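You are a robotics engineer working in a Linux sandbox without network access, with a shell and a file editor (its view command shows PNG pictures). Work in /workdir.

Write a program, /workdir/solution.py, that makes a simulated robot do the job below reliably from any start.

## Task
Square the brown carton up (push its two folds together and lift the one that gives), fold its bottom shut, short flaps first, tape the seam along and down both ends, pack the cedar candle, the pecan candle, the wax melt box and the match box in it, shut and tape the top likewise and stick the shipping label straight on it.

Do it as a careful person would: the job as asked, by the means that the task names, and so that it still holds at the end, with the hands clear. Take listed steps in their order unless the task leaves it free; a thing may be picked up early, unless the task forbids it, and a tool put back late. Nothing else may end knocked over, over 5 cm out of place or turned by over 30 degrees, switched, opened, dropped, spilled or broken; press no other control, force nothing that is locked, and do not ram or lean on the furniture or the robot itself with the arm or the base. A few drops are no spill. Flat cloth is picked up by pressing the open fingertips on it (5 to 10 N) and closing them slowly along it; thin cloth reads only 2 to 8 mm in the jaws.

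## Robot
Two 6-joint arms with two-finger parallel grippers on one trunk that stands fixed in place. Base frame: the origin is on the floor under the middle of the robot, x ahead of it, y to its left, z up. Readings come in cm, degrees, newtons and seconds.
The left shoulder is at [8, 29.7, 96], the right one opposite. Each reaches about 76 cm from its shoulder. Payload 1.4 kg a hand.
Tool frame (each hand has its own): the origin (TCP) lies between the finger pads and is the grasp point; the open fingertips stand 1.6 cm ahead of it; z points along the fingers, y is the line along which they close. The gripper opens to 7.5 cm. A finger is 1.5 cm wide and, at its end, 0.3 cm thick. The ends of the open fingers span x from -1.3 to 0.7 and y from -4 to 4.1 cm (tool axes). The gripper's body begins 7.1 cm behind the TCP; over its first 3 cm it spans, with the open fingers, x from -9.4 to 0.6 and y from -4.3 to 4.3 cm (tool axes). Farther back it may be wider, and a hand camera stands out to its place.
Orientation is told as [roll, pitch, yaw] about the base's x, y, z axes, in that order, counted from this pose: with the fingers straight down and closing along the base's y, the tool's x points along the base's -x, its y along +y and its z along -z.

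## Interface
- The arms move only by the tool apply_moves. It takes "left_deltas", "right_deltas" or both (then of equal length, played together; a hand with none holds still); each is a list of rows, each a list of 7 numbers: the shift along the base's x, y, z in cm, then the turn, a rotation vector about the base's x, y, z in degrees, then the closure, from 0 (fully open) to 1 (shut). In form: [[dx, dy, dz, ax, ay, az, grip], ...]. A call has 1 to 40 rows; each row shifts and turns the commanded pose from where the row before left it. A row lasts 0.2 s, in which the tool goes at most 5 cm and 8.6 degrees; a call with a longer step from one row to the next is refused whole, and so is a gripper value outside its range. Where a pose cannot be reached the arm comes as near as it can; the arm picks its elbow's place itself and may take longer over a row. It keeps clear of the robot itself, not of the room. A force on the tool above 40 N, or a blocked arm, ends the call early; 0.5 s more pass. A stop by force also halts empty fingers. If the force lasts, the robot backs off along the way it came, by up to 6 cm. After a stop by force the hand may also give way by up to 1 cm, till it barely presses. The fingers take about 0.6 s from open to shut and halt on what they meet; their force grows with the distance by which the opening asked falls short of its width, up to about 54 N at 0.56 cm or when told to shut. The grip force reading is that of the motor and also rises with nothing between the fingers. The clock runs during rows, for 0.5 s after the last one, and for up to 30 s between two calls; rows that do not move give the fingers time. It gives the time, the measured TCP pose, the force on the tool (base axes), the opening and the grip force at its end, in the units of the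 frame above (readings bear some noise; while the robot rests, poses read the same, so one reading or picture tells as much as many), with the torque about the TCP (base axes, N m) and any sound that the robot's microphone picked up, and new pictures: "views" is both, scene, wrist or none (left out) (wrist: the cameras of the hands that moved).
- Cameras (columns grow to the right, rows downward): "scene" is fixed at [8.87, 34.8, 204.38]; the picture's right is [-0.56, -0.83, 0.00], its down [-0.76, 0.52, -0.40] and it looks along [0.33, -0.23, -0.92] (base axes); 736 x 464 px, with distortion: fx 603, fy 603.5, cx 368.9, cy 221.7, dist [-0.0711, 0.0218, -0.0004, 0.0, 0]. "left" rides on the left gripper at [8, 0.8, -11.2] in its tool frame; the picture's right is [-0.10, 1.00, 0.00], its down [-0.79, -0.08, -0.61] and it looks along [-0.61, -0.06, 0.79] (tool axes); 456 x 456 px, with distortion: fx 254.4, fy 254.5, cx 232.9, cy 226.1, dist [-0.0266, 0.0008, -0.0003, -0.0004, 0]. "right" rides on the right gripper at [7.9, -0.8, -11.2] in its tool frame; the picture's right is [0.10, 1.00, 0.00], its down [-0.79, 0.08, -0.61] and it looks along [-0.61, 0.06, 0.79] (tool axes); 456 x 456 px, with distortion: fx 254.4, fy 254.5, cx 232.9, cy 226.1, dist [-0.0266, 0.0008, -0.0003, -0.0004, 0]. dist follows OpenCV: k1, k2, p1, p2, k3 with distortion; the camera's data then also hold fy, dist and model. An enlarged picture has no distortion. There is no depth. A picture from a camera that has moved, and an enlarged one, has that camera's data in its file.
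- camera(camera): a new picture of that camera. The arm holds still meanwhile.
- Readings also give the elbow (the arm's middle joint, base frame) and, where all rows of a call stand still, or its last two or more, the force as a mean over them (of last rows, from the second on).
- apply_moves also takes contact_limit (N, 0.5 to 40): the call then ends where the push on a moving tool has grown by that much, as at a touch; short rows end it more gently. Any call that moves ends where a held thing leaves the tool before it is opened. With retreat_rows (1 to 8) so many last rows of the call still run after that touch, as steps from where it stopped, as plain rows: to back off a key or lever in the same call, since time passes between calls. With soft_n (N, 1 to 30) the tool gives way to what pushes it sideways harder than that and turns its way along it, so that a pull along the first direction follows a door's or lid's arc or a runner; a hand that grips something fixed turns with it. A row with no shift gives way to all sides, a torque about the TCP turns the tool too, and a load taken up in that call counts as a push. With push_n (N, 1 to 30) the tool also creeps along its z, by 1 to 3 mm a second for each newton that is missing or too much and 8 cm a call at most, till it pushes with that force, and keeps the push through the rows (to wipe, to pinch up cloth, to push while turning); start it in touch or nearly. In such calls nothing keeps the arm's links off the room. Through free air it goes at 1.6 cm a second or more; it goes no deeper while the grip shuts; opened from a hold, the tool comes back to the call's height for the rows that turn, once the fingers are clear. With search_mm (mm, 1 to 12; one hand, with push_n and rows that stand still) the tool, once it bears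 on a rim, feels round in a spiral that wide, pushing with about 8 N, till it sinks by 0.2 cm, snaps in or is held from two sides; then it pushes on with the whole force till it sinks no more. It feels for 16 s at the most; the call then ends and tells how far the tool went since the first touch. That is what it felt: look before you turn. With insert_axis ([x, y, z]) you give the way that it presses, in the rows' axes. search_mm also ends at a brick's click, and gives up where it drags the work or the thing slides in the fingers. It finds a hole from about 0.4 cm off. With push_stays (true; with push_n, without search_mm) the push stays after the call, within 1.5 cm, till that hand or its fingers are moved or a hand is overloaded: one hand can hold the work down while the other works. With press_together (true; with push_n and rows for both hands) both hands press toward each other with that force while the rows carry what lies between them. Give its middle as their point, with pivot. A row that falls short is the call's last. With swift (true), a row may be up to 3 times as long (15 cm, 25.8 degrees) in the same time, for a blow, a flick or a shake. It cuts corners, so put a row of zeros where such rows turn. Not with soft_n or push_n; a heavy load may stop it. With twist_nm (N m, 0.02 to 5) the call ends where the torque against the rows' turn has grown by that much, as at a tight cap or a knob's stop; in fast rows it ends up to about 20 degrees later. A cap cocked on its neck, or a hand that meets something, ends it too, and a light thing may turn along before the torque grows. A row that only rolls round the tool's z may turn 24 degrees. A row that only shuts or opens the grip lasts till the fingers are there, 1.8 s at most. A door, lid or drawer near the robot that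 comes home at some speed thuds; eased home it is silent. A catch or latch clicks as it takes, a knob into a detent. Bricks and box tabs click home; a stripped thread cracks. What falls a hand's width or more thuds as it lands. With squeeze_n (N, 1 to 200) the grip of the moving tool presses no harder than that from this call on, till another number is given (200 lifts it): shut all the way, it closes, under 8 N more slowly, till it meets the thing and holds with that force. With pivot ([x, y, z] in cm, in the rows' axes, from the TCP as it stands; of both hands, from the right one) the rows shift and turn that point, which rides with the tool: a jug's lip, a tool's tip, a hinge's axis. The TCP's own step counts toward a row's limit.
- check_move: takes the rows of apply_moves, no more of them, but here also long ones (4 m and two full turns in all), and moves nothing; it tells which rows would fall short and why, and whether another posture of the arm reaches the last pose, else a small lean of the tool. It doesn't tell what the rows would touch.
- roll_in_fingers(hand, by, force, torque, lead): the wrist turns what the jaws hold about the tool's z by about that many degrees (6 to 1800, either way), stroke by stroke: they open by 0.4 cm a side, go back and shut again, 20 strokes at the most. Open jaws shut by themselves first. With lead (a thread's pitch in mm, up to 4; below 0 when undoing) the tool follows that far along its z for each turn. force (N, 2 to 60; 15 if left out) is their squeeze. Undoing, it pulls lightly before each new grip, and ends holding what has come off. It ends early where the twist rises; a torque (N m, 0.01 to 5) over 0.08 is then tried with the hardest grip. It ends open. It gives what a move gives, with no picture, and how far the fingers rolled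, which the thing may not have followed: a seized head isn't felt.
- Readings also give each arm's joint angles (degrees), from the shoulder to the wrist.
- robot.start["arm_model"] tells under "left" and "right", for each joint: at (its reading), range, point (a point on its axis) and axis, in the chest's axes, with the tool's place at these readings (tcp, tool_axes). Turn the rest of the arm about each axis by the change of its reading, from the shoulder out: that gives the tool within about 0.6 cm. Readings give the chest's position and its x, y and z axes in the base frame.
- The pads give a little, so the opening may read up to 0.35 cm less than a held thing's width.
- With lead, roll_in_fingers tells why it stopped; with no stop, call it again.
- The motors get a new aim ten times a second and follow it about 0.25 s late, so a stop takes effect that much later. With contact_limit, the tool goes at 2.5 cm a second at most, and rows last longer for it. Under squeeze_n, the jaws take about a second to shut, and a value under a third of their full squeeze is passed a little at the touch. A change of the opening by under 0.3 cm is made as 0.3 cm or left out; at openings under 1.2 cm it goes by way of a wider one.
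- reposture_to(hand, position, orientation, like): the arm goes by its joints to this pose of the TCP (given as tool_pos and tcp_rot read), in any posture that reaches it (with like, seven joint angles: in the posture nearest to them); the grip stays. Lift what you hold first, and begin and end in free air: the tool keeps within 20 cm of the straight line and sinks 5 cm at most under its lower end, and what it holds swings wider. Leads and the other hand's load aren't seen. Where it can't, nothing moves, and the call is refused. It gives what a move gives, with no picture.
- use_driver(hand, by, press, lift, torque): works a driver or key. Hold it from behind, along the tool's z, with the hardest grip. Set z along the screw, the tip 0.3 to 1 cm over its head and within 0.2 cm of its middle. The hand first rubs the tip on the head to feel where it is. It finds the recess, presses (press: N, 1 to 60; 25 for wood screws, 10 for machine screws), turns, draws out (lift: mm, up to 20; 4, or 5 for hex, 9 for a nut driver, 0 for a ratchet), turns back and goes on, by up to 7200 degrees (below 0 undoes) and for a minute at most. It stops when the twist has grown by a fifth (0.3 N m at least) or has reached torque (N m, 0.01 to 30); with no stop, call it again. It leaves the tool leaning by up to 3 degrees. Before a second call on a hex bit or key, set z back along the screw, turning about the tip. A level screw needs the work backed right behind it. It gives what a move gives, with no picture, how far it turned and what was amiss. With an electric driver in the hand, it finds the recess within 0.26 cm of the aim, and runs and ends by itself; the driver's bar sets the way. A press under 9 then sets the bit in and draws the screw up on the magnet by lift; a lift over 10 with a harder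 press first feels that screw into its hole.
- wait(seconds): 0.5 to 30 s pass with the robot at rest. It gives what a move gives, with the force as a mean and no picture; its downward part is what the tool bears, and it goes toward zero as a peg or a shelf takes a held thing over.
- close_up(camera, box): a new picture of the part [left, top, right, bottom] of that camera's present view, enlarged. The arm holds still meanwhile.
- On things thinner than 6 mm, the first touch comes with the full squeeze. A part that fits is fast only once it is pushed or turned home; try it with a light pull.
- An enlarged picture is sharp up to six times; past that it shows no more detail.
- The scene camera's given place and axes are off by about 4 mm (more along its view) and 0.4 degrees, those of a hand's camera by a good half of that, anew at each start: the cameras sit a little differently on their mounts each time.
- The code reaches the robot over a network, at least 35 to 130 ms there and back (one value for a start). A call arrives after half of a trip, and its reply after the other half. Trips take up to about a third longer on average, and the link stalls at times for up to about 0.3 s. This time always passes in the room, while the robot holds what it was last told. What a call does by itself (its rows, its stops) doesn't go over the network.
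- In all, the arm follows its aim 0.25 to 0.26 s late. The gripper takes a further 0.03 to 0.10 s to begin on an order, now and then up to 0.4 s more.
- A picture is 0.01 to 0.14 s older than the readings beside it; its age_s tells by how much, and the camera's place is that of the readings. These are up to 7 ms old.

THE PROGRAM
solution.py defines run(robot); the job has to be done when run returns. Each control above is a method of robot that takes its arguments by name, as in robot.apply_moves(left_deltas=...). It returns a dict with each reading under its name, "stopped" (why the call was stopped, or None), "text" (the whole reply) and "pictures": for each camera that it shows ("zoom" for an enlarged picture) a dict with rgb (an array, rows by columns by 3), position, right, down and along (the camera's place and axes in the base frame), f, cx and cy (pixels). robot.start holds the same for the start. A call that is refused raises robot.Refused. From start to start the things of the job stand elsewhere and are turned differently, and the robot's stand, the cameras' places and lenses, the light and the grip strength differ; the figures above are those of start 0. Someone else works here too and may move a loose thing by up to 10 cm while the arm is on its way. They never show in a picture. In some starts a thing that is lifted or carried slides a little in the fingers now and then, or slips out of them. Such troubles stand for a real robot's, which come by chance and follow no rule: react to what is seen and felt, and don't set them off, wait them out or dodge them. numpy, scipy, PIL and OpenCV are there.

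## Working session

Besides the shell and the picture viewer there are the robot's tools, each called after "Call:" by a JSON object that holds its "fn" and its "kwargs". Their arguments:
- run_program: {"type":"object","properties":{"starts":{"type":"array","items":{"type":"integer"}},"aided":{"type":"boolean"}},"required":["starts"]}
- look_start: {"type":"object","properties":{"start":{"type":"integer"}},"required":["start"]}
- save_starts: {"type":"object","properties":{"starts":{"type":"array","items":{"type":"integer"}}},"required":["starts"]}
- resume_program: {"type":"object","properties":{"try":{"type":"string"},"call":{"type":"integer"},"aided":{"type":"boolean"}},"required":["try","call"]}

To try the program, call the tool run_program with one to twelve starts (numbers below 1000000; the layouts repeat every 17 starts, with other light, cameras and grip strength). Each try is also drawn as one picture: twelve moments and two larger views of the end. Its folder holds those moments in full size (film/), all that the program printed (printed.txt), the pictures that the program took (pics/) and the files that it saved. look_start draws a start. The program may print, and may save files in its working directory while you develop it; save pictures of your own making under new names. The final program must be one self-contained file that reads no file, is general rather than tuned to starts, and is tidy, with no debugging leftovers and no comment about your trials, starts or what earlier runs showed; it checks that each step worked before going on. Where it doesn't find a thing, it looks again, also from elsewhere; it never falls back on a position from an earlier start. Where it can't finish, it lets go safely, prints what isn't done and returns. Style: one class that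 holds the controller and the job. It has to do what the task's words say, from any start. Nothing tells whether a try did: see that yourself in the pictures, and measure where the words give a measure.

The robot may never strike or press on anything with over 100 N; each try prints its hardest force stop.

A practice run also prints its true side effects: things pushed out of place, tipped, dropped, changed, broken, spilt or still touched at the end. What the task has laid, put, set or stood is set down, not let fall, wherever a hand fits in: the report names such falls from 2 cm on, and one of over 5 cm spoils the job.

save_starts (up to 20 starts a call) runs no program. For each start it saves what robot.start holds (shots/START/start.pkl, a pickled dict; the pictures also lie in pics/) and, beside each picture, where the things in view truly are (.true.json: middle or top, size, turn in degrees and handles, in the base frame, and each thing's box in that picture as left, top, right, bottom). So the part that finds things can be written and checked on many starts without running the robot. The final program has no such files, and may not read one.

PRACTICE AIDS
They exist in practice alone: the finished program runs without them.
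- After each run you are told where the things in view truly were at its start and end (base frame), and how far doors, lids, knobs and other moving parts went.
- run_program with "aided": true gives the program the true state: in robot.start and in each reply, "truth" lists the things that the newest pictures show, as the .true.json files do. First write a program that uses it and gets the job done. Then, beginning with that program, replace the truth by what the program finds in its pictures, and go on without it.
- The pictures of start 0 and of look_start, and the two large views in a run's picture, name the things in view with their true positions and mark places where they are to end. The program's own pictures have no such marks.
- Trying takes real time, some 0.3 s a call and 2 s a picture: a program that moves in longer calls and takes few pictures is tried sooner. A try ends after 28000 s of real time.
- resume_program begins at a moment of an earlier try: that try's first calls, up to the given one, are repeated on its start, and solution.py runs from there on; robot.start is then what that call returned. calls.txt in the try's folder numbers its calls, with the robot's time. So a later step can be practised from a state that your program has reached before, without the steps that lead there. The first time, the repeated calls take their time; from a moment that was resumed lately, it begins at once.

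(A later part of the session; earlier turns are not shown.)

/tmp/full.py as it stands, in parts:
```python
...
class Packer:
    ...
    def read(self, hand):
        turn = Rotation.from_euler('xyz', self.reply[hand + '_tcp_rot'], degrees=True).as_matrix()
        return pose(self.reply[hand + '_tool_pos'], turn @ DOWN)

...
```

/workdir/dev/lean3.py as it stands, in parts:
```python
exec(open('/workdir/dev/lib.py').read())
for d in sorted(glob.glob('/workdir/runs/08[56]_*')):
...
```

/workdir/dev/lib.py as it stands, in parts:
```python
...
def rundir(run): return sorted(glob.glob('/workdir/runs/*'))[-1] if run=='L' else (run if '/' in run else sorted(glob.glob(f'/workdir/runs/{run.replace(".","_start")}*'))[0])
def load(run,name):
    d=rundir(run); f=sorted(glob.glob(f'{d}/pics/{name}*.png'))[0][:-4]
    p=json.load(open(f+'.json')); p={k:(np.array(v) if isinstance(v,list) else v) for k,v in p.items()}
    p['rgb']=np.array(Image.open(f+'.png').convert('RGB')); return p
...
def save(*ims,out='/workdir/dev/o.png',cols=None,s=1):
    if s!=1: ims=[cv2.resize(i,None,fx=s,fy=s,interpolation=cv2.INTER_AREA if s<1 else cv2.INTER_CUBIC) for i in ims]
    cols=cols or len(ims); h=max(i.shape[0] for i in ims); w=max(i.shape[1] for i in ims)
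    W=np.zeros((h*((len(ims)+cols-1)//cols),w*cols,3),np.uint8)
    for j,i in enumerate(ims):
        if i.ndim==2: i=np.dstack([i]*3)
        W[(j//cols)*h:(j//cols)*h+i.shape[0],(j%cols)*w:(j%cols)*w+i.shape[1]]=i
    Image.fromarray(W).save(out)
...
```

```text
truly, at the start (base frame, cm): brown carton middle [37.3, 6.3, 76.2], turned -87.0 degrees; cedar candle middle [50.2, 34.3, 78.3], turned -91.0 degrees; brown carton inside top [32.9, 6.0, 83.6], turned -87.0 degrees; pecan candle middle [42.3, 25.4, 78.3], turned -91.0 degrees; wax melt box middle [50.3, 25.3, 77.8], turned -91.0 degrees; match box middle [42.2, 34.5, 77.5], turned -91.0 degrees; shipping label middle [45.6, -27.3, 83.5], turned -60.0 degrees; brown carton back bottom flap middle [29.4, -8.7, 77.1], turned to 0.0 degrees (shut 90.0, open 0.0); brown carton front bottom flap middle [28.6, 5.8, 76.2], turned to 0.0 degrees (shut 90.0, open 0.0); brown carton back wall middle [38.1, -8.2, 77.1], turned to 178.0 degrees (shut 90.0, open 0.0); brown carton left bottom flap middle [28.8, 9.1, 76.8], turned to 0.0 degrees (shut 90.0, open 0.0); brown carton left wall middle [37.2, 9.5, 76.8], turned to 2.0 degrees (shut 90.0, open 0.0); brown carton back top flap middle [46.9, -7.7, 77.1], turned to 0.0 degrees (shut 90.0, open 0.0); order tray middle [46.2, 29.8, 76.6], turned -91.0 degrees; brown carton front top flap middle [46.1, 6.7, 76.2], turned to 0.0 degrees (shut 90.0, open 0.0); brown carton left top flap middle [45.5, 10.0, 76.8], turned to 0.0 degrees (shut 90.0, open 0.0)
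truly, at the end (base frame, cm): brown carton middle [48.4, -7.9, 81.2], turned -142.0 degrees; shipping label middle [42.0, 0.0, 86.5], turned -52.0 degrees; red tape gun middle [42.3, 51.0, 78.9], turned -1.0 degrees; label feeder middle [47.9, -26.0, 79.7], turned -60.0 degrees; order tray middle [46.2, 29.9, 76.6], turned -91.0 degrees; brown carton right wall middle [35.4, -8.6, 81.2], turned to 90.2 degrees (shut 90.0, open 0.0); brown carton right top flap middle [38.3, -6.3, 85.9], turned to 89.9 degrees (shut 90.0, open 0.0); teal t-shirt middle [39.0, 68.9, 78.9], its own corners (two of the hem, then the upper outer ends) [[35.9, 67.8, 76.8], [38.5, 67.1, 76.1], [45.0, 60.3, 76.1], [36.4, 78.9, 76.2]], the middle of its top edge [43.5, 70.6, 76.2], 22% lying open; brown carton front top flap middle [46.1, -5.0, 86.3], turned to 90.2 degrees (shut 90.0, open 0.0); brown carton back wall middle [39.2, 3.9, 81.2], turned to 89.8 degrees (shut 90.0, open 0.0); brown carton back top flap middle [41.5, 1.0, 86.3], turned to 90.2 degrees (shut 90.0, open 0.0); blunt pencil middle [52.5, -65.1, 76.4], turned -91.0 degrees; brown carton left top flap middle [49.3, 2.3, 85.9], turned to 89.9 degrees (shut 90.0, open 0.0)
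truly, parts that move: brown carton back bottom flap turns from 90 (shut) to 0 (open) degrees: 0 at the start, -1.8 to 90.3 on the way, 90 at the end; brown carton front bottom flap turns from 90 (shut) to 0 (open) degrees: 0 at the start, 0 to 90.3 on the way, 90 at the end; brown carton back wall turns from 90 (shut) to 0 (open) degrees: 178 at the start, 45 to 178 on the way, 89.8 at the end; brown carton left bottom flap turns from 90 (shut) to 0 (open) degrees: 0 at the start, -0.3 to 158.9 on the way, 89.7 at the end; brown carton left wall turns from 90 (shut) to 0 (open) degrees: 2 at the start, 2 to 135 on the way, 90.2 at the end; brown carton back top flap turns from 90 (shut) to 0 (open) degrees: 0 at the start, -0.5 to 90.4 on the way, 90.2 at the end; brown carton front top flap turns from 90 (shut) to 0 (open) degrees: 0 at the start, -4.3 to 90.4 on the way, 90.2 at the end; brown carton left top flap turns from 90 (shut) to 0 (open) degrees: 0 at the start, -0.2 to 161.5 on the way, 89.9 at the end
The carton is packed, taped and labelled.

start 194: the program ran to its end; ended at 1653 s after 799 calls; force stops 0; side effects: none; picture: runs/091_start194/film.png
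truly, at the start (base frame, cm): brown carton middle [38.0, 6.0, 76.2], turned -72.0 degrees; cedar candle middle [52.5, 34.5, 78.3], turned -90.0 degrees; brown carton inside top [33.8, 4.7, 83.6], turned -72.0 degrees; pecan candle middle [44.7, 25.5, 78.3], turned -90.0 degrees; wax melt box middle [52.7, 25.5, 77.8], turned -90.0 degrees; match box middle [44.5, 34.6, 77.5], turned -90.0 degrees; shipping label middle [40.5, -33.5, 83.5], turned -77.0 degrees; brown carton front bottom flap middle [29.7, 3.3, 76.2], turned to 0.0 degrees (shut 90.0, open 0.0); brown carton left bottom flap middle [29.1, 6.6, 76.8], turned to 0.0 degrees (shut 90.0, open 0.0); brown carton back bottom flap middle [34.2, -10.4, 77.1], turned to 0.0 degrees (shut 90.0, open 0.0); brown carton left wall middle [37.0, 9.1, 76.8], turned to 2.0 degrees (shut 90.0, open 0.0); brown carton back wall middle [42.5, -7.8, 77.1], turned to 178.0 degrees (shut 90.0, open 0.0); order tray middle [48.5, 30.0, 76.6], turned -90.0 degrees; brown carton left top flap middle [45.0, 11.7, 76.8], turned to 0.0 degrees (shut 90.0, open 0.0); brown carton front top flap middle [46.4, 8.7, 76.2], turned to 0.0 degrees (shut 90.0, open 0.0); brown carton back top flap middle [50.8, -5.1, 77.1], turned to 0.0 degrees (shut 90.0, open 0.0)
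truly, at the end (base frame, cm): brown carton middle [49.2, -6.4, 81.2], turned -138.0 degrees; shipping label middle [42.2, 1.0, 86.5], turned -47.0 degrees; label feeder middle [43.0, -32.9, 79.7], turned -77.0 degrees; red tape gun middle [44.8, 47.4, 78.9], turned 0.0 degrees; order tray middle [48.5, 30.0, 76.6], turned -90.0 degrees; brown carton right wall middle [36.2, -8.2, 81.2], turned to 89.3 degrees (shut 90.0, open 0.0); brown carton right top flap middle [38.9, -5.6, 85.9], turned to 89.9 degrees (shut 90.0, open 0.0); teal t-shirt middle [39.1, 68.9, 79.1], its own corners (two of the hem, then the upper outer ends) [[35.9, 67.8, 76.9], [38.5, 67.1, 76.1], [44.9, 60.3, 76.1], [36.4, 78.9, 76.2]], the middle of its top edge [43.5, 70.6, 76.2], 21% lying open; brown carton back wall middle [39.0, 4.5, 81.2], turned to 90.7 degrees (shut 90.0, open 0.0); brown carton back top flap middle [41.5, 1.8, 86.3], turned to 90.3 degrees (shut 90.0, open 0.0); brown carton front top flap middle [46.7, -3.6, 86.3], turned to 90.2 degrees (shut 90.0, open 0.0); brown carton left top flap middle [49.3, 3.7, 85.9], turned to 89.9 degrees (shut 90.0, open 0.0); blunt pencil middle [52.5, -65.1, 76.4], turned -91.0 degrees
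truly, parts that move: brown carton front bottom flap turns from 90 (shut) to 0 (open) degrees: 0 at the start, 0 to 90.3 on the way, 90 at the end; brown carton left bottom flap turns from 90 (shut) to 0 (open) degrees: 0 at the start, 0 to 160.9 on the way, 89.7 at the end; brown carton back bottom flap turns from 90 (shut) to 0 (open) degrees: 0 at the start, -1.1 to 90.3 on the way, 90 at the end; brown carton left wall turns from 90 (shut) to 0 (open) degrees: 2 at the start, 2 to 135 on the way, 89.3 at the end; brown carton back wall turns from 90 (shut) to 0 (open) degrees: 178 at the start, 45 to 178 on the way, 90.7 at the end; brown carton left top flap turns from 90 (shut) to 0 (open) degrees: 0 at the start, -1.2 to 161.9 on the way, 89.9 at the end; brown carton front top flap turns from 90 (shut) to 0 (open) degrees: 0 at the start, -8.2 to 90.4 on the way, 90.2 at the end; brown carton back top flap turns from 90 (shut) to 0 (open) degrees: 0 at the start, -6 to 90.4 on the way, 90.3 at the end
The carton is packed, taped and labelled.

start 195: the program ran to its end; ended at 1566 s after 756 calls; force stops 0; side effects: none; picture: runs/091_start195/film.png
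truly, at the start (base frame, cm): brown carton middle [39.0, -0.2, 76.2], turned -97.0 degrees; cedar candle middle [31.1, 27.8, 78.3], turned -11.0 degrees; brown carton inside top [34.6, 0.3, 83.6], turned -97.0 degrees; pecan candle middle [38.5, 18.4, 78.3], turned -11.0 degrees; wax melt box middle [40.0, 26.3, 77.8], turned -11.0 degrees; match box middle [29.5, 19.9, 77.5], turned -11.0 degrees; shipping label middle [34.3, -35.1, 83.5], turned -109.0 degrees; order tray middle [34.8, 23.0, 76.6], turned -11.0 degrees; label feeder middle [36.7, -36.0, 79.7], turned -109.0 degrees; brown carton left bottom flap middle [31.1, 4.1, 76.8], turned to 0.0 degrees (shut 90.0, open 0.0); brown carton left wall middle [39.4, 3.0, 76.8], turned to 2.0 degrees (shut 90.0, open 0.0); red tape gun middle [40.5, 42.6, 78.9], turned 1.0 degrees; brown carton front bottom flap middle [30.3, 0.9, 76.2], turned to 0.0 degrees (shut 90.0, open 0.0); brown carton left top flap middle [47.7, 2.0, 76.8], turned to 0.0 degrees (shut 90.0, open 0.0); brown carton front top flap middle [47.7, -1.3, 76.2], turned to 0.0 degrees (shut 90.0, open 0.0); brown carton right bottom flap middle [28.5, -16.8, 76.4], turned to -0.0 degrees (shut 90.0, open 0.0)
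truly, at the end (base frame, cm): brown carton middle [44.9, -7.2, 81.2], turned -144.0 degrees; shipping label middle [39.1, 0.9, 86.5], turned -53.0 degrees; label feeder middle [36.7, -36.0, 79.7], turned -109.0 degrees; red tape gun middle [40.1, 42.4, 78.9], turned 0.0 degrees; order tray middle [34.8, 23.0, 76.6], turned -11.0 degrees; teal t-shirt middle [34.1, 63.9, 79.1], its own corners (two of the hem, then the upper outer ends) [[30.9, 62.8, 76.9], [33.5, 62.1, 76.1], [39.9, 55.3, 76.1], [31.4, 73.9, 76.2]], the middle of its top edge [38.5, 65.6, 76.2], 21% lying open; brown carton right wall middle [31.9, -7.5, 81.2], turned to 90.1 degrees (shut 90.0, open 0.0); brown carton right top flap middle [34.9, -5.3, 85.9], turned to 90.0 degrees (shut 90.0, open 0.0); brown carton back wall middle [36.2, 4.8, 81.2], turned to 89.9 degrees (shut 90.0, open 0.0); brown carton back top flap middle [38.3, 1.9, 86.3], turned to 90.3 degrees (shut 90.0, open 0.0); brown carton front top flap middle [42.7, -4.2, 86.3], turned to 90.3 degrees (shut 90.0, open 0.0); folded booklet middle [56.0, 53.0, 76.1], turned 5.0 degrees; brown carton right bottom flap middle [34.9, -5.3, 76.5], turned to 89.7 degrees (shut 90.0, open 0.0); brown carton left top flap middle [46.2, 3.0, 85.9], turned to 90.0 degrees (shut 90.0, open 0.0); brown carton left wall middle [49.2, 5.1, 81.2], turned to 90.1 degrees (shut 90.0, open 0.0); rubber stamp middle [65.0, -37.0, 79.9], turned -90.0 degrees
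truly, parts that move: brown carton left bottom flap turns from 90 (shut) to 0 (open) degrees: 0 at the start, 0 to 165.4 on the way, 89.7 at the end; brown carton left wall turns from 90 (shut) to 0 (open) degrees: 2 at the start, 2 to 135 on the way, 90.1 at the end; brown carton front bottom flap turns from 90 (shut) to 0 (open) degrees: 0 at the start, 0 to 90.5 on the way, 90 at the end; brown carton left top flap turns from 90 (shut) to 0 (open) degrees: 0 at the start, 0 to 161.5 on the way, 90 at the end; brown carton front top flap turns from 90 (shut) to 0 (open) degrees: 0 at the start, -3.4 to 90.5 on the way, 90.3 at the end; brown carton right bottom flap turns from 90 (shut) to 0 (open) degrees: -0 at the start, -0 to 156.8 on the way, 89.7 at the end; brown carton right wall turns from 90 (shut) to 0 (open) degrees: 2 at the start, 2 to 135 on the way, 90.1 at the end; brown carton back bottom flap turns from 90 (shut) to 0 (open) degrees: 0 at the start, -0.7 to 90.5 on the way, 90 at the end
The carton is packed, taped and labelled.

start 196: the program ran to its end; ended at 487 s after 243 calls; force stops 0; side effects: none; picture: runs/091_start196/film.png
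truly, at the start (base frame, cm): brown carton middle [36.5, 6.6, 76.2], turned -102.0 degrees; cedar candle middle [45.5, 34.4, 78.3], turned -91.0 degrees; brown carton inside top [32.1, 7.5, 83.6], turned -102.0 degrees; pecan candle middle [37.5, 25.6, 78.3], turned -91.0 degrees; wax melt box middle [45.5, 25.4, 77.8], turned -91.0 degrees; match box middle [37.5, 34.7, 77.5], turned -91.0 degrees; shipping label middle [39.3, -30.5, 83.5], turned -116.0 degrees; brown carton back bottom flap middle [25.0, -5.8, 77.1], turned to 0.0 degrees (shut 90.0, open 0.0); brown carton back wall middle [33.6, -7.6, 77.1], turned to 178.0 degrees (shut 90.0, open 0.0); brown carton front bottom flap middle [27.9, 8.4, 76.2], turned to 0.0 degrees (shut 90.0, open 0.0); brown carton left bottom flap middle [29.0, 11.5, 76.8], turned to 0.0 degrees (shut 90.0, open 0.0); brown carton left wall middle [37.2, 9.8, 76.8], turned to 2.0 degrees (shut 90.0, open 0.0); brown carton back top flap middle [42.2, -9.3, 77.1], turned to 0.0 degrees (shut 90.0, open 0.0); brown carton front top flap middle [45.1, 4.9, 76.2], turned to 0.0 degrees (shut 90.0, open 0.0); brown carton left top flap middle [45.4, 8.1, 76.8], turned to 0.0 degrees (shut 90.0, open 0.0); order tray middle [41.4, 30.0, 76.6], turned -91.0 degrees
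truly, at the end (base frame, cm): brown carton middle [36.0, -6.9, 86.8], turned -21.0 degrees; cedar candle middle [45.5, 34.4, 78.3], turned -91.0 degrees; brown carton inside top [41.3, -13.7, 87.0], turned -21.0 degrees; pecan candle middle [37.5, 25.6, 78.3], turned -91.0 degrees; wax melt box middle [45.5, 25.4, 77.8], turned -91.0 degrees; match box middle [37.5, 34.7, 77.5], turned -91.0 degrees; shipping label middle [39.3, -30.5, 83.5], turned -116.0 degrees; label feeder middle [41.7, -31.6, 79.7], turned -116.0 degrees; brown carton front bottom flap middle [33.4, -15.2, 86.9], turned to 9.4 degrees (shut 90.0, open 0.0); brown carton left bottom flap middle [40.8, -14.6, 93.9], turned to 78.4 degrees (shut 90.0, open 0.0); brown carton back bottom flap middle [46.7, -20.4, 86.9], turned to -0.2 degrees (shut 90.0, open 0.0); order tray middle [41.4, 30.0, 76.6], turned -91.0 degrees; red tape gun middle [41.2, 48.3, 78.9], turned 0.0 degrees; brown carton left wall middle [42.8, -9.5, 97.5], turned to 89.2 degrees (shut 90.0, open 0.0); brown carton right bottom flap middle [41.1, -14.6, 79.8], turned to 78.7 degrees (shut 90.0, open 0.0); brown carton back wall middle [49.8, -12.2, 86.9], turned to 90.8 degrees (shut 90.0, open 0.0)
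truly, parts that move: brown carton back bottom flap turns from 90 (shut) to 0 (open) degrees: 0 at the start, -1.3 to 0 on the way, -0.2 at the end; brown carton back wall turns from 90 (shut) to 0 (open) degrees: 178 at the start, 45 to 178 on the way, 90.8 at the end; brown carton front bottom flap turns from 90 (shut) to 0 (open) degrees: 0 at the start, 0 to 23.1 on the way, 9.4 at the end; brown carton left bottom flap turns from 90 (shut) to 0 (open) degrees: 0 at the start, -0.5 to 153.5 on the way, 78.4 at the end; brown carton left wall turns from 90 (shut) to 0 (open) degrees: 2 at the start, 2 to 135 on the way, 89.2 at the end; brown carton back top flap turns from 90 (shut) to 0 (open) degrees: 0 at the start, -0.8 to 19 on the way, 7.5 at the end; brown carton front top flap turns from 90 (shut) to 0 (open) degrees: 0 at the start, -5.2 to 1.6 on the way, 1.1 at the end; brown carton left top flap turns from 90 (shut) to 0 (open) degrees: 0 at the start, 0 to 3.2 on the way, 1.5 at the end
Could not fold the bottom shut: the carton is lost from sight.
Could not fold the bottom shut: no room to hold the carton.
Could not fold the bottom shut: no room to hold the carton.
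Could not fold the bottom shut: no room to hold the carton.
Not done: fold the bottom shut, tape the bottom, pack the match box, pack the wax melt box, pack the cedar candle, pack the pecan candle, fold the top shut, tape the top, put the tape gun back, lay the label on, press the label on

start 197: the program ran to its end; ended at 1683 s after 839 calls; force stops 1, the hardest at 40 N; side effects: none; picture: runs/091_start197/film.png
truly, at the start (base frame, cm): brown carton middle [48.9, 3.5, 76.2], turned -86.0 degrees; cedar candle middle [59.3, 21.6, 78.3], turned 171.0 degrees; brown carton inside top [44.4, 3.2, 83.6], turned -86.0 degrees; pecan candle middle [51.6, 30.6, 78.3], turned 171.0 degrees; wax melt box middle [50.4, 22.7, 77.8], turned 171.0 degrees; match box middle [60.7, 29.4, 77.5], turned 171.0 degrees; shipping label middle [50.9, -29.9, 83.5], turned -87.0 degrees; brown carton back bottom flap middle [41.1, -11.5, 77.1], turned to 0.0 degrees (shut 90.0, open 0.0); brown carton front bottom flap middle [40.1, 2.9, 76.2], turned to 0.0 degrees (shut 90.0, open 0.0); brown carton left bottom flap middle [40.3, 6.2, 76.8], turned to 0.0 degrees (shut 90.0, open 0.0); brown carton back wall middle [49.9, -10.9, 77.1], turned to 178.0 degrees (shut 90.0, open 0.0); brown carton left wall middle [48.6, 6.8, 76.8], turned to 2.0 degrees (shut 90.0, open 0.0); teal t-shirt middle [49.1, 68.9, 79.1], its own corners (two of the hem, then the upper outer ends) [[45.9, 67.8, 76.9], [48.5, 67.1, 76.1], [54.9, 60.3, 76.1], [46.4, 78.9, 76.2]], the middle of its top edge [53.5, 70.6, 76.2], 21% lying open; brown carton back top flap middle [58.6, -10.3, 77.1], turned to 0.0 degrees (shut 90.0, open 0.0); brown carton left top flap middle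 [57.0, 7.4, 76.8], turned to 0.0 degrees (shut 90.0, open 0.0); brown carton front top flap middle [57.6, 4.2, 76.2], turned to 0.0 degrees (shut 90.0, open 0.0)
truly, at the end (base frame, cm): brown carton middle [49.1, -7.1, 81.2], turned -146.0 degrees; shipping label middle [43.2, 1.1, 86.5], turned -55.0 degrees; label feeder middle [53.5, -29.8, 79.7], turned -87.0 degrees; brown carton right wall middle [36.0, -7.0, 81.2], turned to 89.1 degrees (shut 90.0, open 0.0); brown carton right top flap middle [39.0, -4.9, 85.9], turned to 89.9 degrees (shut 90.0, open 0.0); red tape gun middle [53.7, 45.5, 78.9], turned 8.0 degrees; order tray middle [55.5, 26.2, 76.6], turned 171.0 degrees; brown carton back wall middle [40.5, 5.1, 81.2], turned to 90.9 degrees (shut 90.0, open 0.0); brown carton front top flap middle [47.0, -4.0, 86.3], turned to 90.2 degrees (shut 90.0, open 0.0); brown carton back top flap middle [42.6, 2.0, 86.3], turned to 90.2 degrees (shut 90.0, open 0.0); brown carton right bottom flap middle [39.0, -4.9, 76.5], turned to 89.7 degrees (shut 90.0, open 0.0); teal t-shirt middle [49.1, 68.9, 79.1], its own corners (two of the hem, then the upper outer ends) [[45.9, 67.8, 76.9], [48.5, 67.1, 76.1], [54.9, 60.3, 76.1], [46.4, 78.9, 76.2]], the middle of its top edge [53.5, 70.6, 76.2], 21% lying open; brown carton left top flap middle [50.6, 2.9, 85.9], turned to 89.9 degrees (shut 90.0, open 0.0)
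truly, parts that move: brown carton back bottom flap turns from 90 (shut) to 0 (open) degrees: 0 at the start, 0 to 90.4 on the way, 90 at the end; brown carton front bottom flap turns from 90 (shut) to 0 (open) degrees: 0 at the start, 0 to 90.5 on the way, 90 at the end; brown carton left bottom flap turns from 90 (shut) to 0 (open) degrees: 0 at the start, -0.9 to 152.6 on the way, 89.7 at the end; brown carton back wall turns from 90 (shut) to 0 (open) degrees: 178 at the start, 45 to 178 on the way, 90.9 at the end; brown carton left wall turns from 90 (shut) to 0 (open) degrees: 2 at the start, 2 to 135 on the way, 89.1 at the end; brown carton back top flap turns from 90 (shut) to 0 (open) degrees: 0 at the start, -9.3 to 90.4 on the way, 90.2 at the end; brown carton left top flap turns from 90 (shut) to 0 (open) degrees: 0 at the start, -1.6 to 161.6 on the way, 89.9 at the end; brown carton front top flap turns from 90 (shut) to 0 (open) degrees: 0 at the start, -4.8 to 90.4 on the way, 90.2 at the end
The carton is packed, taped and labelled.

start 198: the program ran to its end; ended at 1549 s after 754 calls; force stops 0; side effects: none; picture: runs/091_start198/film.png
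truly, at the start (base frame, cm): brown carton middle [39.1, 0.1, 76.2], turned -81.0 degrees; cedar candle middle [52.7, 29.9, 78.3], turned -86.0 degrees; brown carton inside top [34.7, -0.6, 83.6], turned -81.0 degrees; pecan candle middle [45.5, 20.4, 78.3], turned -86.0 degrees; wax melt box middle [53.5, 20.9, 77.8], turned -86.0 degrees; match box middle [44.7, 29.5, 77.5], turned -86.0 degrees; shipping label middle [41.3, -33.6, 83.5], turned -62.0 degrees; brown carton front bottom flap middle [30.4, -1.2, 76.2], turned to 0.0 degrees (shut 90.0, open 0.0); brown carton left bottom flap middle [30.3, 2.1, 76.8], turned to 0.0 degrees (shut 90.0, open 0.0); brown carton back bottom flap middle [32.6, -15.5, 77.1], turned to 0.0 degrees (shut 90.0, open 0.0); brown carton left wall middle [38.6, 3.3, 76.8], turned to 2.0 degrees (shut 90.0, open 0.0); brown carton back wall middle [41.3, -14.2, 77.1], turned to 178.0 degrees (shut 90.0, open 0.0); brown carton front top flap middle [47.7, 1.4, 76.2], turned to 0.0 degrees (shut 90.0, open 0.0); brown carton left top flap middle [46.9, 4.6, 76.8], turned to 0.0 degrees (shut 90.0, open 0.0); teal t-shirt middle [39.1, 63.9, 79.1], its own corners (two of the hem, then the upper outer ends) [[35.9, 62.8, 76.9], [38.5, 62.1, 76.1], [44.9, 55.3, 76.1], [36.4, 73.9, 76.2]], the middle of its top edge [43.5, 65.6, 76.2], 21% lying open; brown carton back top flap middle [49.9, -12.9, 77.1], turned to 0.0 degrees (shut 90.0, open 0.0)
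truly, at the end (base frame, cm): brown carton middle [46.5, -7.0, 81.2], turned -145.0 degrees; shipping label middle [40.8, 1.1, 86.5], turned -55.0 degrees; label feeder middle [43.6, -32.4, 79.7], turned -62.0 degrees; red tape gun middle [44.7, 43.2, 78.9], turned 0.0 degrees; order tray middle [49.0, 25.1, 76.6], turned -87.0 degrees; teal t-shirt middle [39.1, 63.9, 79.1], its own corners (two of the hem, then the upper outer ends) [[35.9, 62.8, 76.9], [38.5, 62.1, 76.1], [44.9, 55.3, 76.1], [36.4, 73.9, 76.2]], the middle of its top edge [43.5, 65.6, 76.2], 21% lying open; brown carton right wall middle [33.3, -7.1, 81.2], turned to 88.6 degrees (shut 90.0, open 0.0); brown carton right top flap middle [36.3, -4.9, 85.9], turned to 89.9 degrees (shut 90.0, open 0.0); brown carton back wall middle [37.8, 5.0, 81.2], turned to 91.4 degrees (shut 90.0, open 0.0); brown carton back top flap middle [39.9, 2.0, 86.3], turned to 90.2 degrees (shut 90.0, open 0.0); brown carton front top flap middle [44.4, -4.0, 86.3], turned to 90.2 degrees (shut 90.0, open 0.0); brown carton right bottom flap middle [36.3, -4.9, 76.5], turned to 89.7 degrees (shut 90.0, open 0.0); brown carton left top flap middle [47.9, 2.9, 85.9], turned to 89.9 degrees (shut 90.0, open 0.0); brown carton left wall middle [50.9, 5.1, 81.2], turned to 88.6 degrees (shut 90.0, open 0.0)
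truly, parts that move: brown carton front bottom flap turns from 90 (shut) to 0 (open) degrees: 0 at the start, 0 to 90.8 on the way, 90 at the end; brown carton left bottom flap turns from 90 (shut) to 0 (open) degrees: 0 at the start, -0.2 to 172 on the way, 89.7 at the end; brown carton back bottom flap turns from 90 (shut) to 0 (open) degrees: 0 at the start, -0.7 to 90.6 on the way, 90 at the end; brown carton left wall turns from 90 (shut) to 0 (open) degrees: 2 at the start, 2 to 135 on the way, 88.6 at the end; brown carton back wall turns from 90 (shut) to 0 (open) degrees: 178 at the start, 45 to 178 on the way, 91.4 at the end; brown carton front top flap turns from 90 (shut) to 0 (open) degrees: 0 at the start, -1.8 to 90.4 on the way, 90.2 at the end; brown carton left top flap turns from 90 (shut) to 0 (open) degrees: 0 at the start, -2.2 to 161.5 on the way, 89.9 at the end; brown carton back top flap turns from 90 (shut) to 0 (open) degrees: 0 at the start, -0.9 to 90.4 on the way, 90.2 at the end
The carton is packed, taped and labelled.
```

```bash
cd /workdir; ls runs/091_start187 runs/091_start187/film; ls runs/091_start187/pics | grep png | tail -22 | tr '\n' ' '; sed -n '235,325p' runs/091_start187/calls.txt | awk '{printf "%s:%s:%s ",$1,$2,substr($4,1,5)}'
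```

```text
runs/091_start187:
calls.txt
film
film.png
pics
printed.txt
solution.py

runs/091_start187/film:
00_0s.png
01_41s.png
02_58s.png
03_94s.png
04_122s.png
05_173s.png
06_221s.png
07_306s.png
08_379s.png
09_530s.png
10_621s.png
11_662s.png
195_zoom.png 203_zoom.png 208_zoom.png 218_zoom.png 223_zoom.png 233_zoom.png 238_zoom.png 248_zoom.png 252_left.png 261_zoom.png 263_scene.png 265_left.png 271_left.png 279_left.png 287_zoom.png 292_zoom.png 296_left.png 347_scene.png 350_zoom.png 355_zoom.png 365_zoom.png 371_zoom.png 235:488.7:apply 236:490.3:apply 237:496.0:apply 238:496.2:camer 239:498.4:apply 240:500.0:apply 241:502.0:apply 242:504.5:apply 243:505.5:repos 244:508.5:apply 245:509.6:apply 246:509.7:close 247:511.2:apply 248:514.5:apply 249:517.7:apply 250:520.3:apply 251:520.4:close 252:529.7:apply 253:530.5:apply 254:530.6:camer 255:532.4:apply 256:536.8:apply 257:539.5:apply 258:541.7:apply 259:542.8:apply 260:544.0:apply 261:545.6:apply 262:547.3:apply 263:550.1:apply 264:551.0:apply 265:552.1:apply 266:553.2:apply 267:554.5:apply 268:556.7:apply 269:557.6:apply 270:558.4:apply 271:559.3:apply 272:560.4:apply 273:563.2:apply 274:564.0:apply 275:565.5:apply 276:567.0:apply 277:568.8:apply 278:572.2:apply 279:573.0:apply 280:574.6:apply 281:576.1:apply 282:578.0:apply 283:584.4:apply 284:585.8:apply 285:589.3:apply 286:593.5:apply 287:596.3:apply 288:597.4:apply 289:598.4:repos 290:599.3:apply 291:600.4:repos 292:601.4:apply 293:602.7:repos 294:603.7:apply 295:606.1:apply 296:607.0:repos 297:609.8:apply 298:611.0:repos 299:616.8:apply 300:617.9:repos 301:620.6:apply 302:620.7:camer 303:622.5:apply 304:625.5:apply 305:625.6:close 306:631.1:apply 307:632.0:repos 308:634.7:apply 309:635.7:apply 310:635.9:close 311:637.6:apply 312:639.2:apply 313:641.9:apply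 314:643.3:apply 315:644.8:apply 316:646.2:apply 317:647.4:apply 318:648.6:apply 319:651.5:apply 320:651.6:close 321:654.9:apply 322:656.4:apply 323:657.3:apply 324:661.5:apply 325:661.7:close 
```

View /workdir/runs/091_start187/film.png

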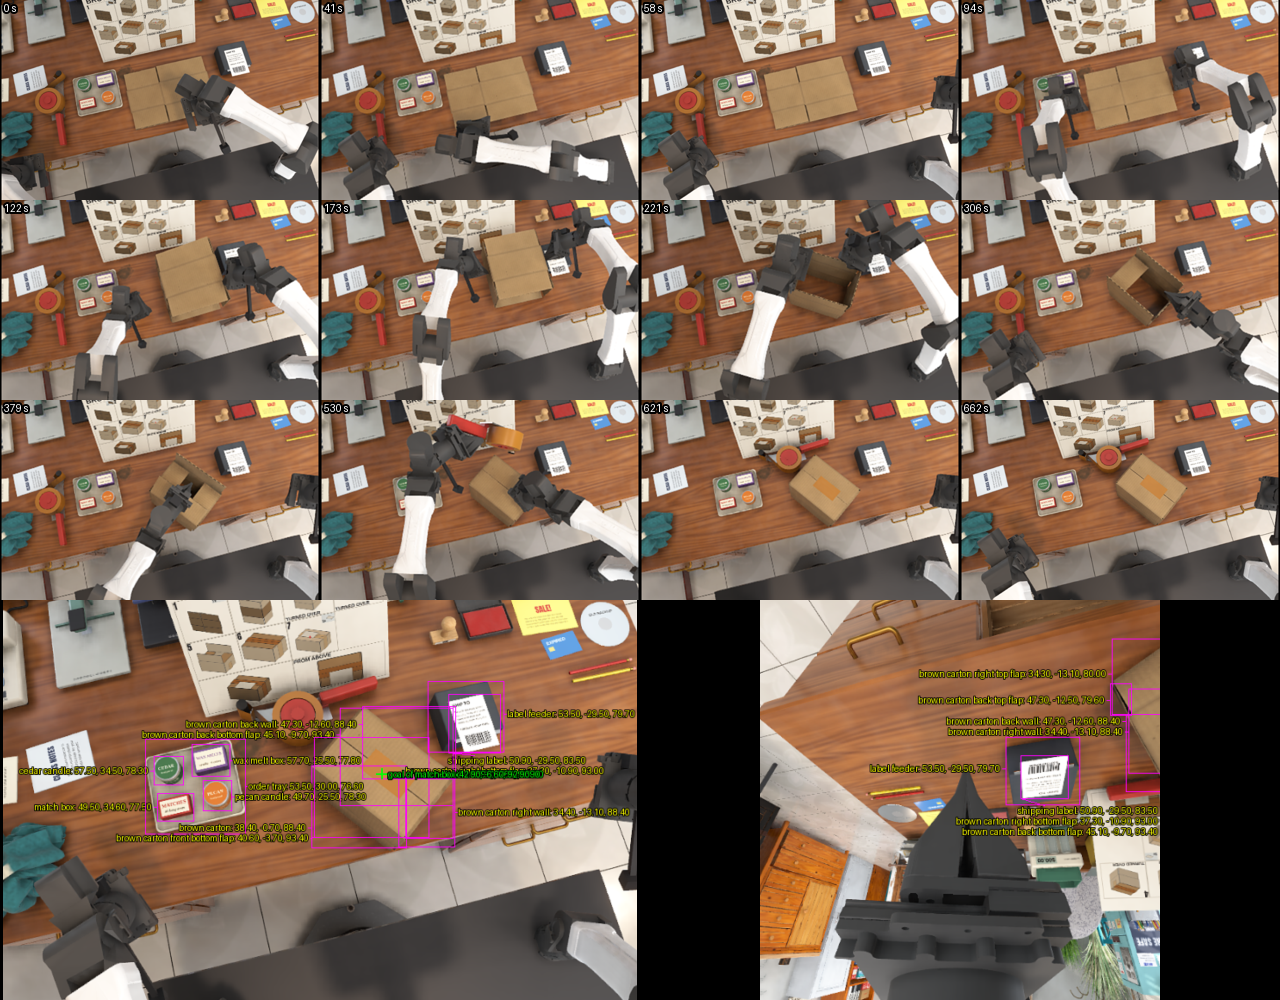

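```bash
cd /workdir && cat src/p6_gun.py
```

```text
    # ---- handling the tape gun

    def place_gun(self, H):
        self.gun = H
        self.world['gun head'] = (H @ pose((8.5, 1.7, 0)), vec(9.3, 6.3, GUN_HEIGHT))
        self.world['gun handle'] = (H @ pose((-6.5, 0, 0)), vec(6.5, 1.3, 1.5))

    def hold_gun(self, grip):
        """Notes that the left hand has this pose in the gun's frame."""
        self.held, self.grip = 'tape gun', grip
        self.weight['left'] = (GUN_WEIGHT, apply(inverse(grip), GUN_CENTRE))
        self.load['left'] = moved_balls(inverse(grip), GUN_BALLS)

    def see_grip(self):
        """Sees how the gun sits in the fingers."""
        M, grip = self.measured('left'), self.grip
        H, quality = self.fit_gun([self.picture('left')], lambda p: M @ nudge(p, np.zeros(3)) @ inverse(grip), (.6, .1, .4, 1, 10, 1))
        self.log_('grip', rotvec((inverse(grip) @ inverse(H) @ M)[:3, :3]), quality * 10)
        if quality > .5:
            self.hold_gun(inverse(H) @ M)

    def find_gun(self):
        """Looks for the gun where the hand lost it, where it lay, and all over the bench."""
        self.park('left', self.gun[:3, 3])
        if not self.see_gun(self.picture('scene')):
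            places = [place for place in (self.lost_at, self.gun[:3, 3], self.bench + 50 * Y, self.bench + 20 * Y) if place is not None]
            self.seek('left', self.see_gun, places, 'tape gun', 42)

    def take_gun(self, grip):
        before = self.gun
        self.travel('left', backed(before @ grip, 12), gap=4.5)
        if not self.see_gun(self.picture('left')):
            self.find_gun()
            self.travel('left', backed(self.gun @ grip, 12), gap=4.5)
        if steps_between(before, self.gun, 3, 15) > 1:
            raise RuntimeError('the tape gun has been moved')
        at = self.gun @ grip
        self.gun_home = self.gun if self.gun_home is None else self.gun_home
        self.move('left', backed(at, 4), step=1.5)
        self.move('left', shifted(at, self.lag('left')), step=1.5)
        self.move('left', gap=0, hold=3, squeeze_n=200)
        if not self.holds('left', HANDLE_WIDTH):
            self.move('left', backed(at, 9), gap=5.5, step=1)
            raise RuntimeError('the tape gun is not in the hand')
        del self.world['gun head'], self.world['gun handle']
        self.hold_gun(grip)
        self.move('left', shifted(at, 7 * Z), step=1.2)

    def fetch_gun(self, grip, other):
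        """Takes the gun with this grip; where it lies wrong for that, first lays it right with the other one."""
        if 'gun head' not in self.world:
            self.find_gun()
        if self.gun_room(self.gun, grip) < min(0, self.gun_room(self.gun, other)):
            rest = self.gun_rest()
            self.take_gun(other)
            self.lay_gun(rest)
        self.take_gun(grip)

    def lay_gun(self, H):
        self.travel('left', shifted(H @ self.grip, 7 * Z))
        self.see_grip()
        at = H @ self.grip
        self.move('left', shifted(at, 2 * Z), step=1.5)
        at = shifted(at, self.lag('left') * (1, 1, 0))
        self.move('left', at, step=.7)
        self.let_go()
        self.move('left', at, step=.7)
        self.move('left', gap=4.5, hold=3)
        self.move('left', backed(at, 9))
        self.place_gun(H)

    def gun_room(self, H, grip):
        """How much room the gun has when it lies there, and the hand that takes it with this grip."""
        return min(self.clear_of(moved_balls(H, GUN_BALLS), ('table', 'gun')),
                   self.room('left', [backed(H @ grip, 9), H @ grip, shifted(H @ grip, 7 * Z)], 4.5, ('arm', 'gun', 'table')))

    def gun_rest(self):
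        """A place near the table's edge where the gun lies so that either grip reaches it."""
        room = lambda H: min(2, self.gun_room(H, CARRY_GRIP), self.gun_room(H, WORK_GRIP)) + .02 * (H[0, 3] - self.edge)
        home = self.gun if self.gun_home is None else self.gun_home
        return self.best([pose((self.edge + x, home[1, 3] + aside, TABLE + GUN_HEIGHT), rot(Z, yaw)) for x in (2, 4, 7, 10)
                          for aside in (0, 2, 4, 6, 8) for yaw in (-15, -22, -29, -36, -43)], room, 'lay the gun down')

    # ---- taping

    def roller_pose(self, seam, along, height, lean, forward=0., down=0.):
        """The left hand's command that has the gun's roller at this place by the seam, pushing along it and down."""
        H = gun_on(seam, along, height, lean)
        return loaded('left', H @ self.grip, forward * seam[:3, 0] - down * Z, apply(H, ROLLER))

    def holding(self, seam, astride):
        """The right hand's poses above the flaps and pressing on them, astride the seam or beside it, clear of the gun."""
        if astride:
            styles = [((along, 0), rot(Y, -lean) @ DOWN @ rot(Z, roll))
                      for along in (-5, -6.5) for lean in (30, 20, 40) for roll in (0, 180)]
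        else:
            styles = [((along, -5.5), rot(Z, off) @ rot(Y, -lean) @ DOWN @ rot(Z, roll)) for along in (-3, -5, -7)
                      for lean in (40, 50, 58) for off in (30, 45, 60) for roll in (45, 90)]
        paths = np.array([[seam @ tip_pose(vec(*place, height), R) for height in (7.5 if astride else 3, 0)] for place, R in styles])
        room, balls = self.rooms('right', paths, 3 * astride, ['carton'], give=8)
        guns = [gun_on(seam, *point[:3]) @ self.grip for point in (ONTO_THE_TOP if astride else UP_THE_WALL) + DOWN_THE_WALL]
        for q in solve_joints('left', densified(guns, 4, 30))[0]:
            bare = arm_gap(balls[:, 1, -len(LINK_GUARD):], arm_balls('left', q, hand_balls('left', 2)))
            room = np.minimum(room, np.minimum(bare - 5.5, arm_gap(balls[:, 1], self.balls('left', q))))
        self.log_('hold', np.minimum(room, 2).argmax(), room.max())
        if room.max() < -.5:
            raise RuntimeError('no room to hold the flaps down')
        return paths[np.minimum(room, 2).argmax()]

    def hold_flaps(self, end, astride):
        """Presses the long flaps shut with the right hand, and the carton onto the table."""
        for _ in self.till_still():
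            above, down = self.holding(seam_frame(self.carton, end), astride)
            self.travel('right', above, gap=7.5 * astride)
        above, down = self.holding(seam_frame(self.carton, end), astride)
        self.move('right', above, step=1)
        down = shifted(down, self.lag('right') * (.7, .7, 0))
        for height, gap, push in ((3, 7.5, 5), (1.5, 5, 14), (0, 3, 18)) if astride else ((0, 0, 4), (0, 0, 18)):
            self.move('right', loaded('right', shifted(down, height * Z), -push * Z), gap=gap, step=.6)
        self.place_carton(self.carton, {(wall, end): 90 for wall in LONG_WALLS})

    def taping_room(self, K, end):
        """How much room the left arm and the gun have on their way round the seam."""
        gun = np.vstack([hand_balls('left', HANDLE_WIDTH), moved_balls(inverse(WORK_GRIP), GUN_BALLS)])
        way = np.array([gun_on(seam_frame(K, end), *point[:3]) @ WORK_GRIP for point in UP_THE_WALL + DOWN_THE_WALL + CUT])
        q, margin = self.joints('left', way, 5)
        balls = arm_balls('left', q, gun)
        others = [box for name, box in self.world.items() if not name.startswith(('carton', 'gun'))]
        return min(margin.min() / 5, *(box_gap(balls, box).min() for box in others))

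    def work_place(self, end):
        """Where the carton stands, with this end up, so that the hands can fold and tape it."""
        folds = {(wall, -1): 90 * (end > 0) for wall in WALLS}

        def room(K):
            pinching = [self.rooms(hand, [[self.pinch_pose(hand, K, pose(2 * end * Z), 32, swing, 2)] for swing in (0, 20, 40, 55)], 0,
                                   ('table', 'carton'), give=5)[0].max() for hand in SIDE]
            return (min(3, self.carton_room(K, folds), self.taping_room(K, end), *pinching)
                    - .04 * np.linalg.norm(K[:2, 3] - (45, 0)) - .06 * heading(K[:, 0]) + 2)
        return self.best([standing(pose((x, y, 0), rot(Z, yaw) @ np.diag([1., end, end])), folds) for x in range(39, 52, 2)
                          for y in range(-10, 11, 3) for yaw in (36, 41, 46)], room, 'work on the carton')

    def roller_at(self, seam):
        return apply(inverse(seam) @ self.measured('left') @ inverse(self.grip), ROLLER)

    def roll(self, seam, way):
        """Rolls on from the first point of the way, leading the soft arm by what it trails and easing off where it sticks.

        False if the tape is heard to snap between the way's two ends.
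        """
        places = np.array([(along, 0, height) for along, height, *_ in way])
        push = unit(vec(way[0][3], 0, -way[0][4]))
        seam = seam @ pose(.7 * push * np.clip((self.roller_at(seam) - places[0]) @ push, -1.5, 1.5))
        lead, aside, unbroken = .6, 0., True
        for point, place, onward in zip(way[1:], places[1:], unit(np.diff(places, axis=0))):
            for share in (1, 1, .5, 0, -.7):
                at = self.roller_pose(seam @ pose(lead * onward + aside * Y), *point[:3], *share * vec(*point[3:]))
                self.move('left', at, step=.6, turn=3, hold=0)
                unbroken &= point not in way[2:-1] or 'snap' not in (self.reply.get('heard') or '')
                off = place - self.roller_at(seam)
                lead, aside = np.clip(lead + .7 * off @ onward, .3, 3), np.clip(aside + .5 * off[1], -1.5, 1.5)
                if off @ onward < .5:
                    break
            if share < 1 or abs(off[1]) > 1:
                self.log_('', [], [share, off[1]])
        return unbroken

    def lay_strip(self, end, whole):
        """Rolls a strip of tape to the far end of the seam and down the wall, from the near wall or from the middle, and cuts it.

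        False if it was heard to snap on the way.
        """
        away, near, touch, *way = (UP_THE_WALL if whole else ONTO_THE_TOP) + DOWN_THE_WALL
        self.hold_flaps(end, not whole)
        before, angle = self.carton, self.angle
        if self.look_at_carton() < POOR_FIT:
            self.place_carton(before, angle=angle)
        if self.taping_room(self.carton, end) < -1:
            raise RuntimeError('the carton has moved out of the gun\'s reach')
        seam = seam_frame(self.carton, end)
        self.travel('left', self.roller_pose(seam, *away))
        self.see_grip()
        self.move('left', self.roller_pose(seam, *near), step=1)
        self.rep('near', seam)
        led = shifted(seam, np.clip(near[1] - self.roller_at(seam)[2], -1.5, 1.5) * Z)
        self.move('left', *(self.roller_pose(led, *point) for point in (near, touch, way[0])), step=.5, hold=3)
        self.rep('touch', seam)
        unbroken = self.roll(seam, way)
        for point in CUT:
            self.move('left', self.roller_pose(seam, *point), step=.5, turn=3, hold=0)
            self.rep(fm(point[:3], 0), seam)
        self.move('right', self.measured('right'), shifted(self.measured('right'), 3 * Z), step=.7)
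        self.note_('let go', hs=['right'])
        return unbroken

    def tape_lies(self, end, whole):
        """Whether pictures show tape along the far half of the seam, or along all of it and down the near wall."""
        self.park('right', self.carton[:3, 3])
        self.carton_moved()
        seam, xs = seam_frame(self.carton, end), np.arange(-10 if whole else 5, 10, .5)
        picture = self.picture('scene', box_corners(seam, (14, 10, 1)))
        if shown(picture, grid(seam, xs, vec(-1, 1))).mean() < .7:
            self.look_over('right', seam[:3, 3], 24)
            picture = self.picture('right')
        share = tape_share(picture, seam, xs)
        self.log_('tape', [], share)
        if not whole or share < .8:
            return share > .8
        wall = seam @ pose((-LENGTH / 2 - CARD, 0, 0)) @ spun(-90, 1)
        poses = np.concatenate([self.lookouts('right', wall[:3, 3], distance, .3)[0] for distance in (22, 25, 28, 31)])
        self.travel('right', poses[np.argmin(poses[:, :3, :3] @ SIGHT @ wall[:3, 2])])
        share = tape_share(self.picture('right'), wall, np.arange(-3.5, -.9, .5))
        self.log_('wall', [], share)
        return share > .8

    def tape_shut(self, end):
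        """Tacks the long flaps down with a short strip, and lays one along the whole seam and down both walls."""
        for whole in (False, False, True, True):
            if (end, whole) in self.strips:
                continue
            if whole and (end, False) not in self.strips:
                break
            if not self.held:
                self.stand_carton(self.work_place(end), 1 if self.setbacks or self.taping_room(self.carton, end) < -.7 else 2.5)
                self.park('right', self.carton[:3, 3])
                self.fetch_gun(WORK_GRIP, CARRY_GRIP)
            if (self.lay_strip(end, whole) or self.setbacks > 1) and self.tape_lies(end, whole):
                self.strips.add((end, whole))
        if (end, True) not in self.strips:
            raise RuntimeError('the tape does not lie on the seam')
        if self.held:
            self.lay_gun(self.gun)

    def put_gun_back(self):
        if self.gun_home is not None and ('gun head' not in self.world or steps_between(self.gun, self.gun_home, 2.5, 12) > 1):
            self.fetch_gun(*sorted((WORK_GRIP, CARRY_GRIP), key=lambda grip: -self.gun_room(self.gun_home, grip)))
            self.lay_gun(self.gun_home)
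        self.clear_hands()
```

```bash
cd /workdir && cat > dev/pics.py <<'E'
exec(open('/workdir/dev/lib.py').read())
run=sys.argv[1]; h=330; cols=4; ims=[]
for a in sys.argv[2:]:
    if a[0]=='h': h=int(a[1:])
    elif a[0]=='c': cols=int(a[1:])
for a in sys.argv[2:]:
    if a[0] in 'hc': continue
    i=np.array(Image.open(sorted(glob.glob(f'{rundir(run)}/film/{a[1:]}*'))[0]).convert('RGB')) if a[0]=='f' else load(run,a)['rgb']
    i=cv2.resize(i,(int(i.shape[1]*h/i.shape[0]),h),interpolation=cv2.INTER_AREA); cv2.putText(i,a,(2,14),0,.5,(255,255,0)); ims.append(i)
rows=[np.hstack(ims[k:k+cols]) for k in range(0,len(ims),cols)]
save(*rows,cols=1)
E
python3 dev/pics.py 091.187 252 263 271 296 347 371 c3 h340; sed -n '222,238p' runs/091_start187/calls.txt | awk '{printf "%s:%s:%s ",$1,$2,substr($4,1,5)}'; grep -n "GRIP\b.*=\|^GUN_\|^HANDLE\|^CUT\|^DOWN_THE\|^ONTO\|^UP_THE" src/p0_geom.py | cut -c1-220
```

```text
222:468.4:apply 223:468.5:camer 224:472.2:apply 225:472.4:camer 226:474.6:apply 227:476.3:apply 228:477.9:apply 229:480.4:apply 230:482.5:apply 231:482.6:camer 232:484.4:apply 233:485.8:apply 234:487.0:apply 235:488.7:apply 236:490.3:apply 237:496.0:apply 238:496.2:camer 54:GUN_HEIGHT, GUN_WEIGHT, HANDLE_WIDTH = 2.9, 5., 2.2
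56:GUN_CENTRE, ROLLER = np.array([4., 1, 0]), np.array([16.55, -3.3, 0])
57:GUN_BALLS = np.array([(x, 0, 0, 1.7) for x in (-11.5, -9, -6.5, -4, -1.5)]
62:ONTO_THE_TOP = [(3, 5, -40, 0, 0), (3, 3, -40, 0, 0), (3, 1.2, -40, 0, 0), (3, 1.2, -40, 0, 8)]
63:UP_THE_WALL = [(-15, -4.8, 0, 0, 0), (-13.5, -4.8, 3, 0, 0), (-12.05, -4.8, 6, 0, 0), (-12.05, -4.8, 6, 6, 0),
66:DOWN_THE_WALL = [(6, 1.2, -45, 0, 8), (9.5, 1.2, -50, 0, 6.5), (11.5, 1, -52, 0, 3), (12.05, -.5, -52, -1.5, 0),
68:CUT = [(12.05, -5.2, -42, -6, 0), (12.2, -5, -31, -7, 0), (12.6, -5, -19, -7, 0), (16, -5, -15, 0, 0), (18, -1, -10, 0, 0)]
```

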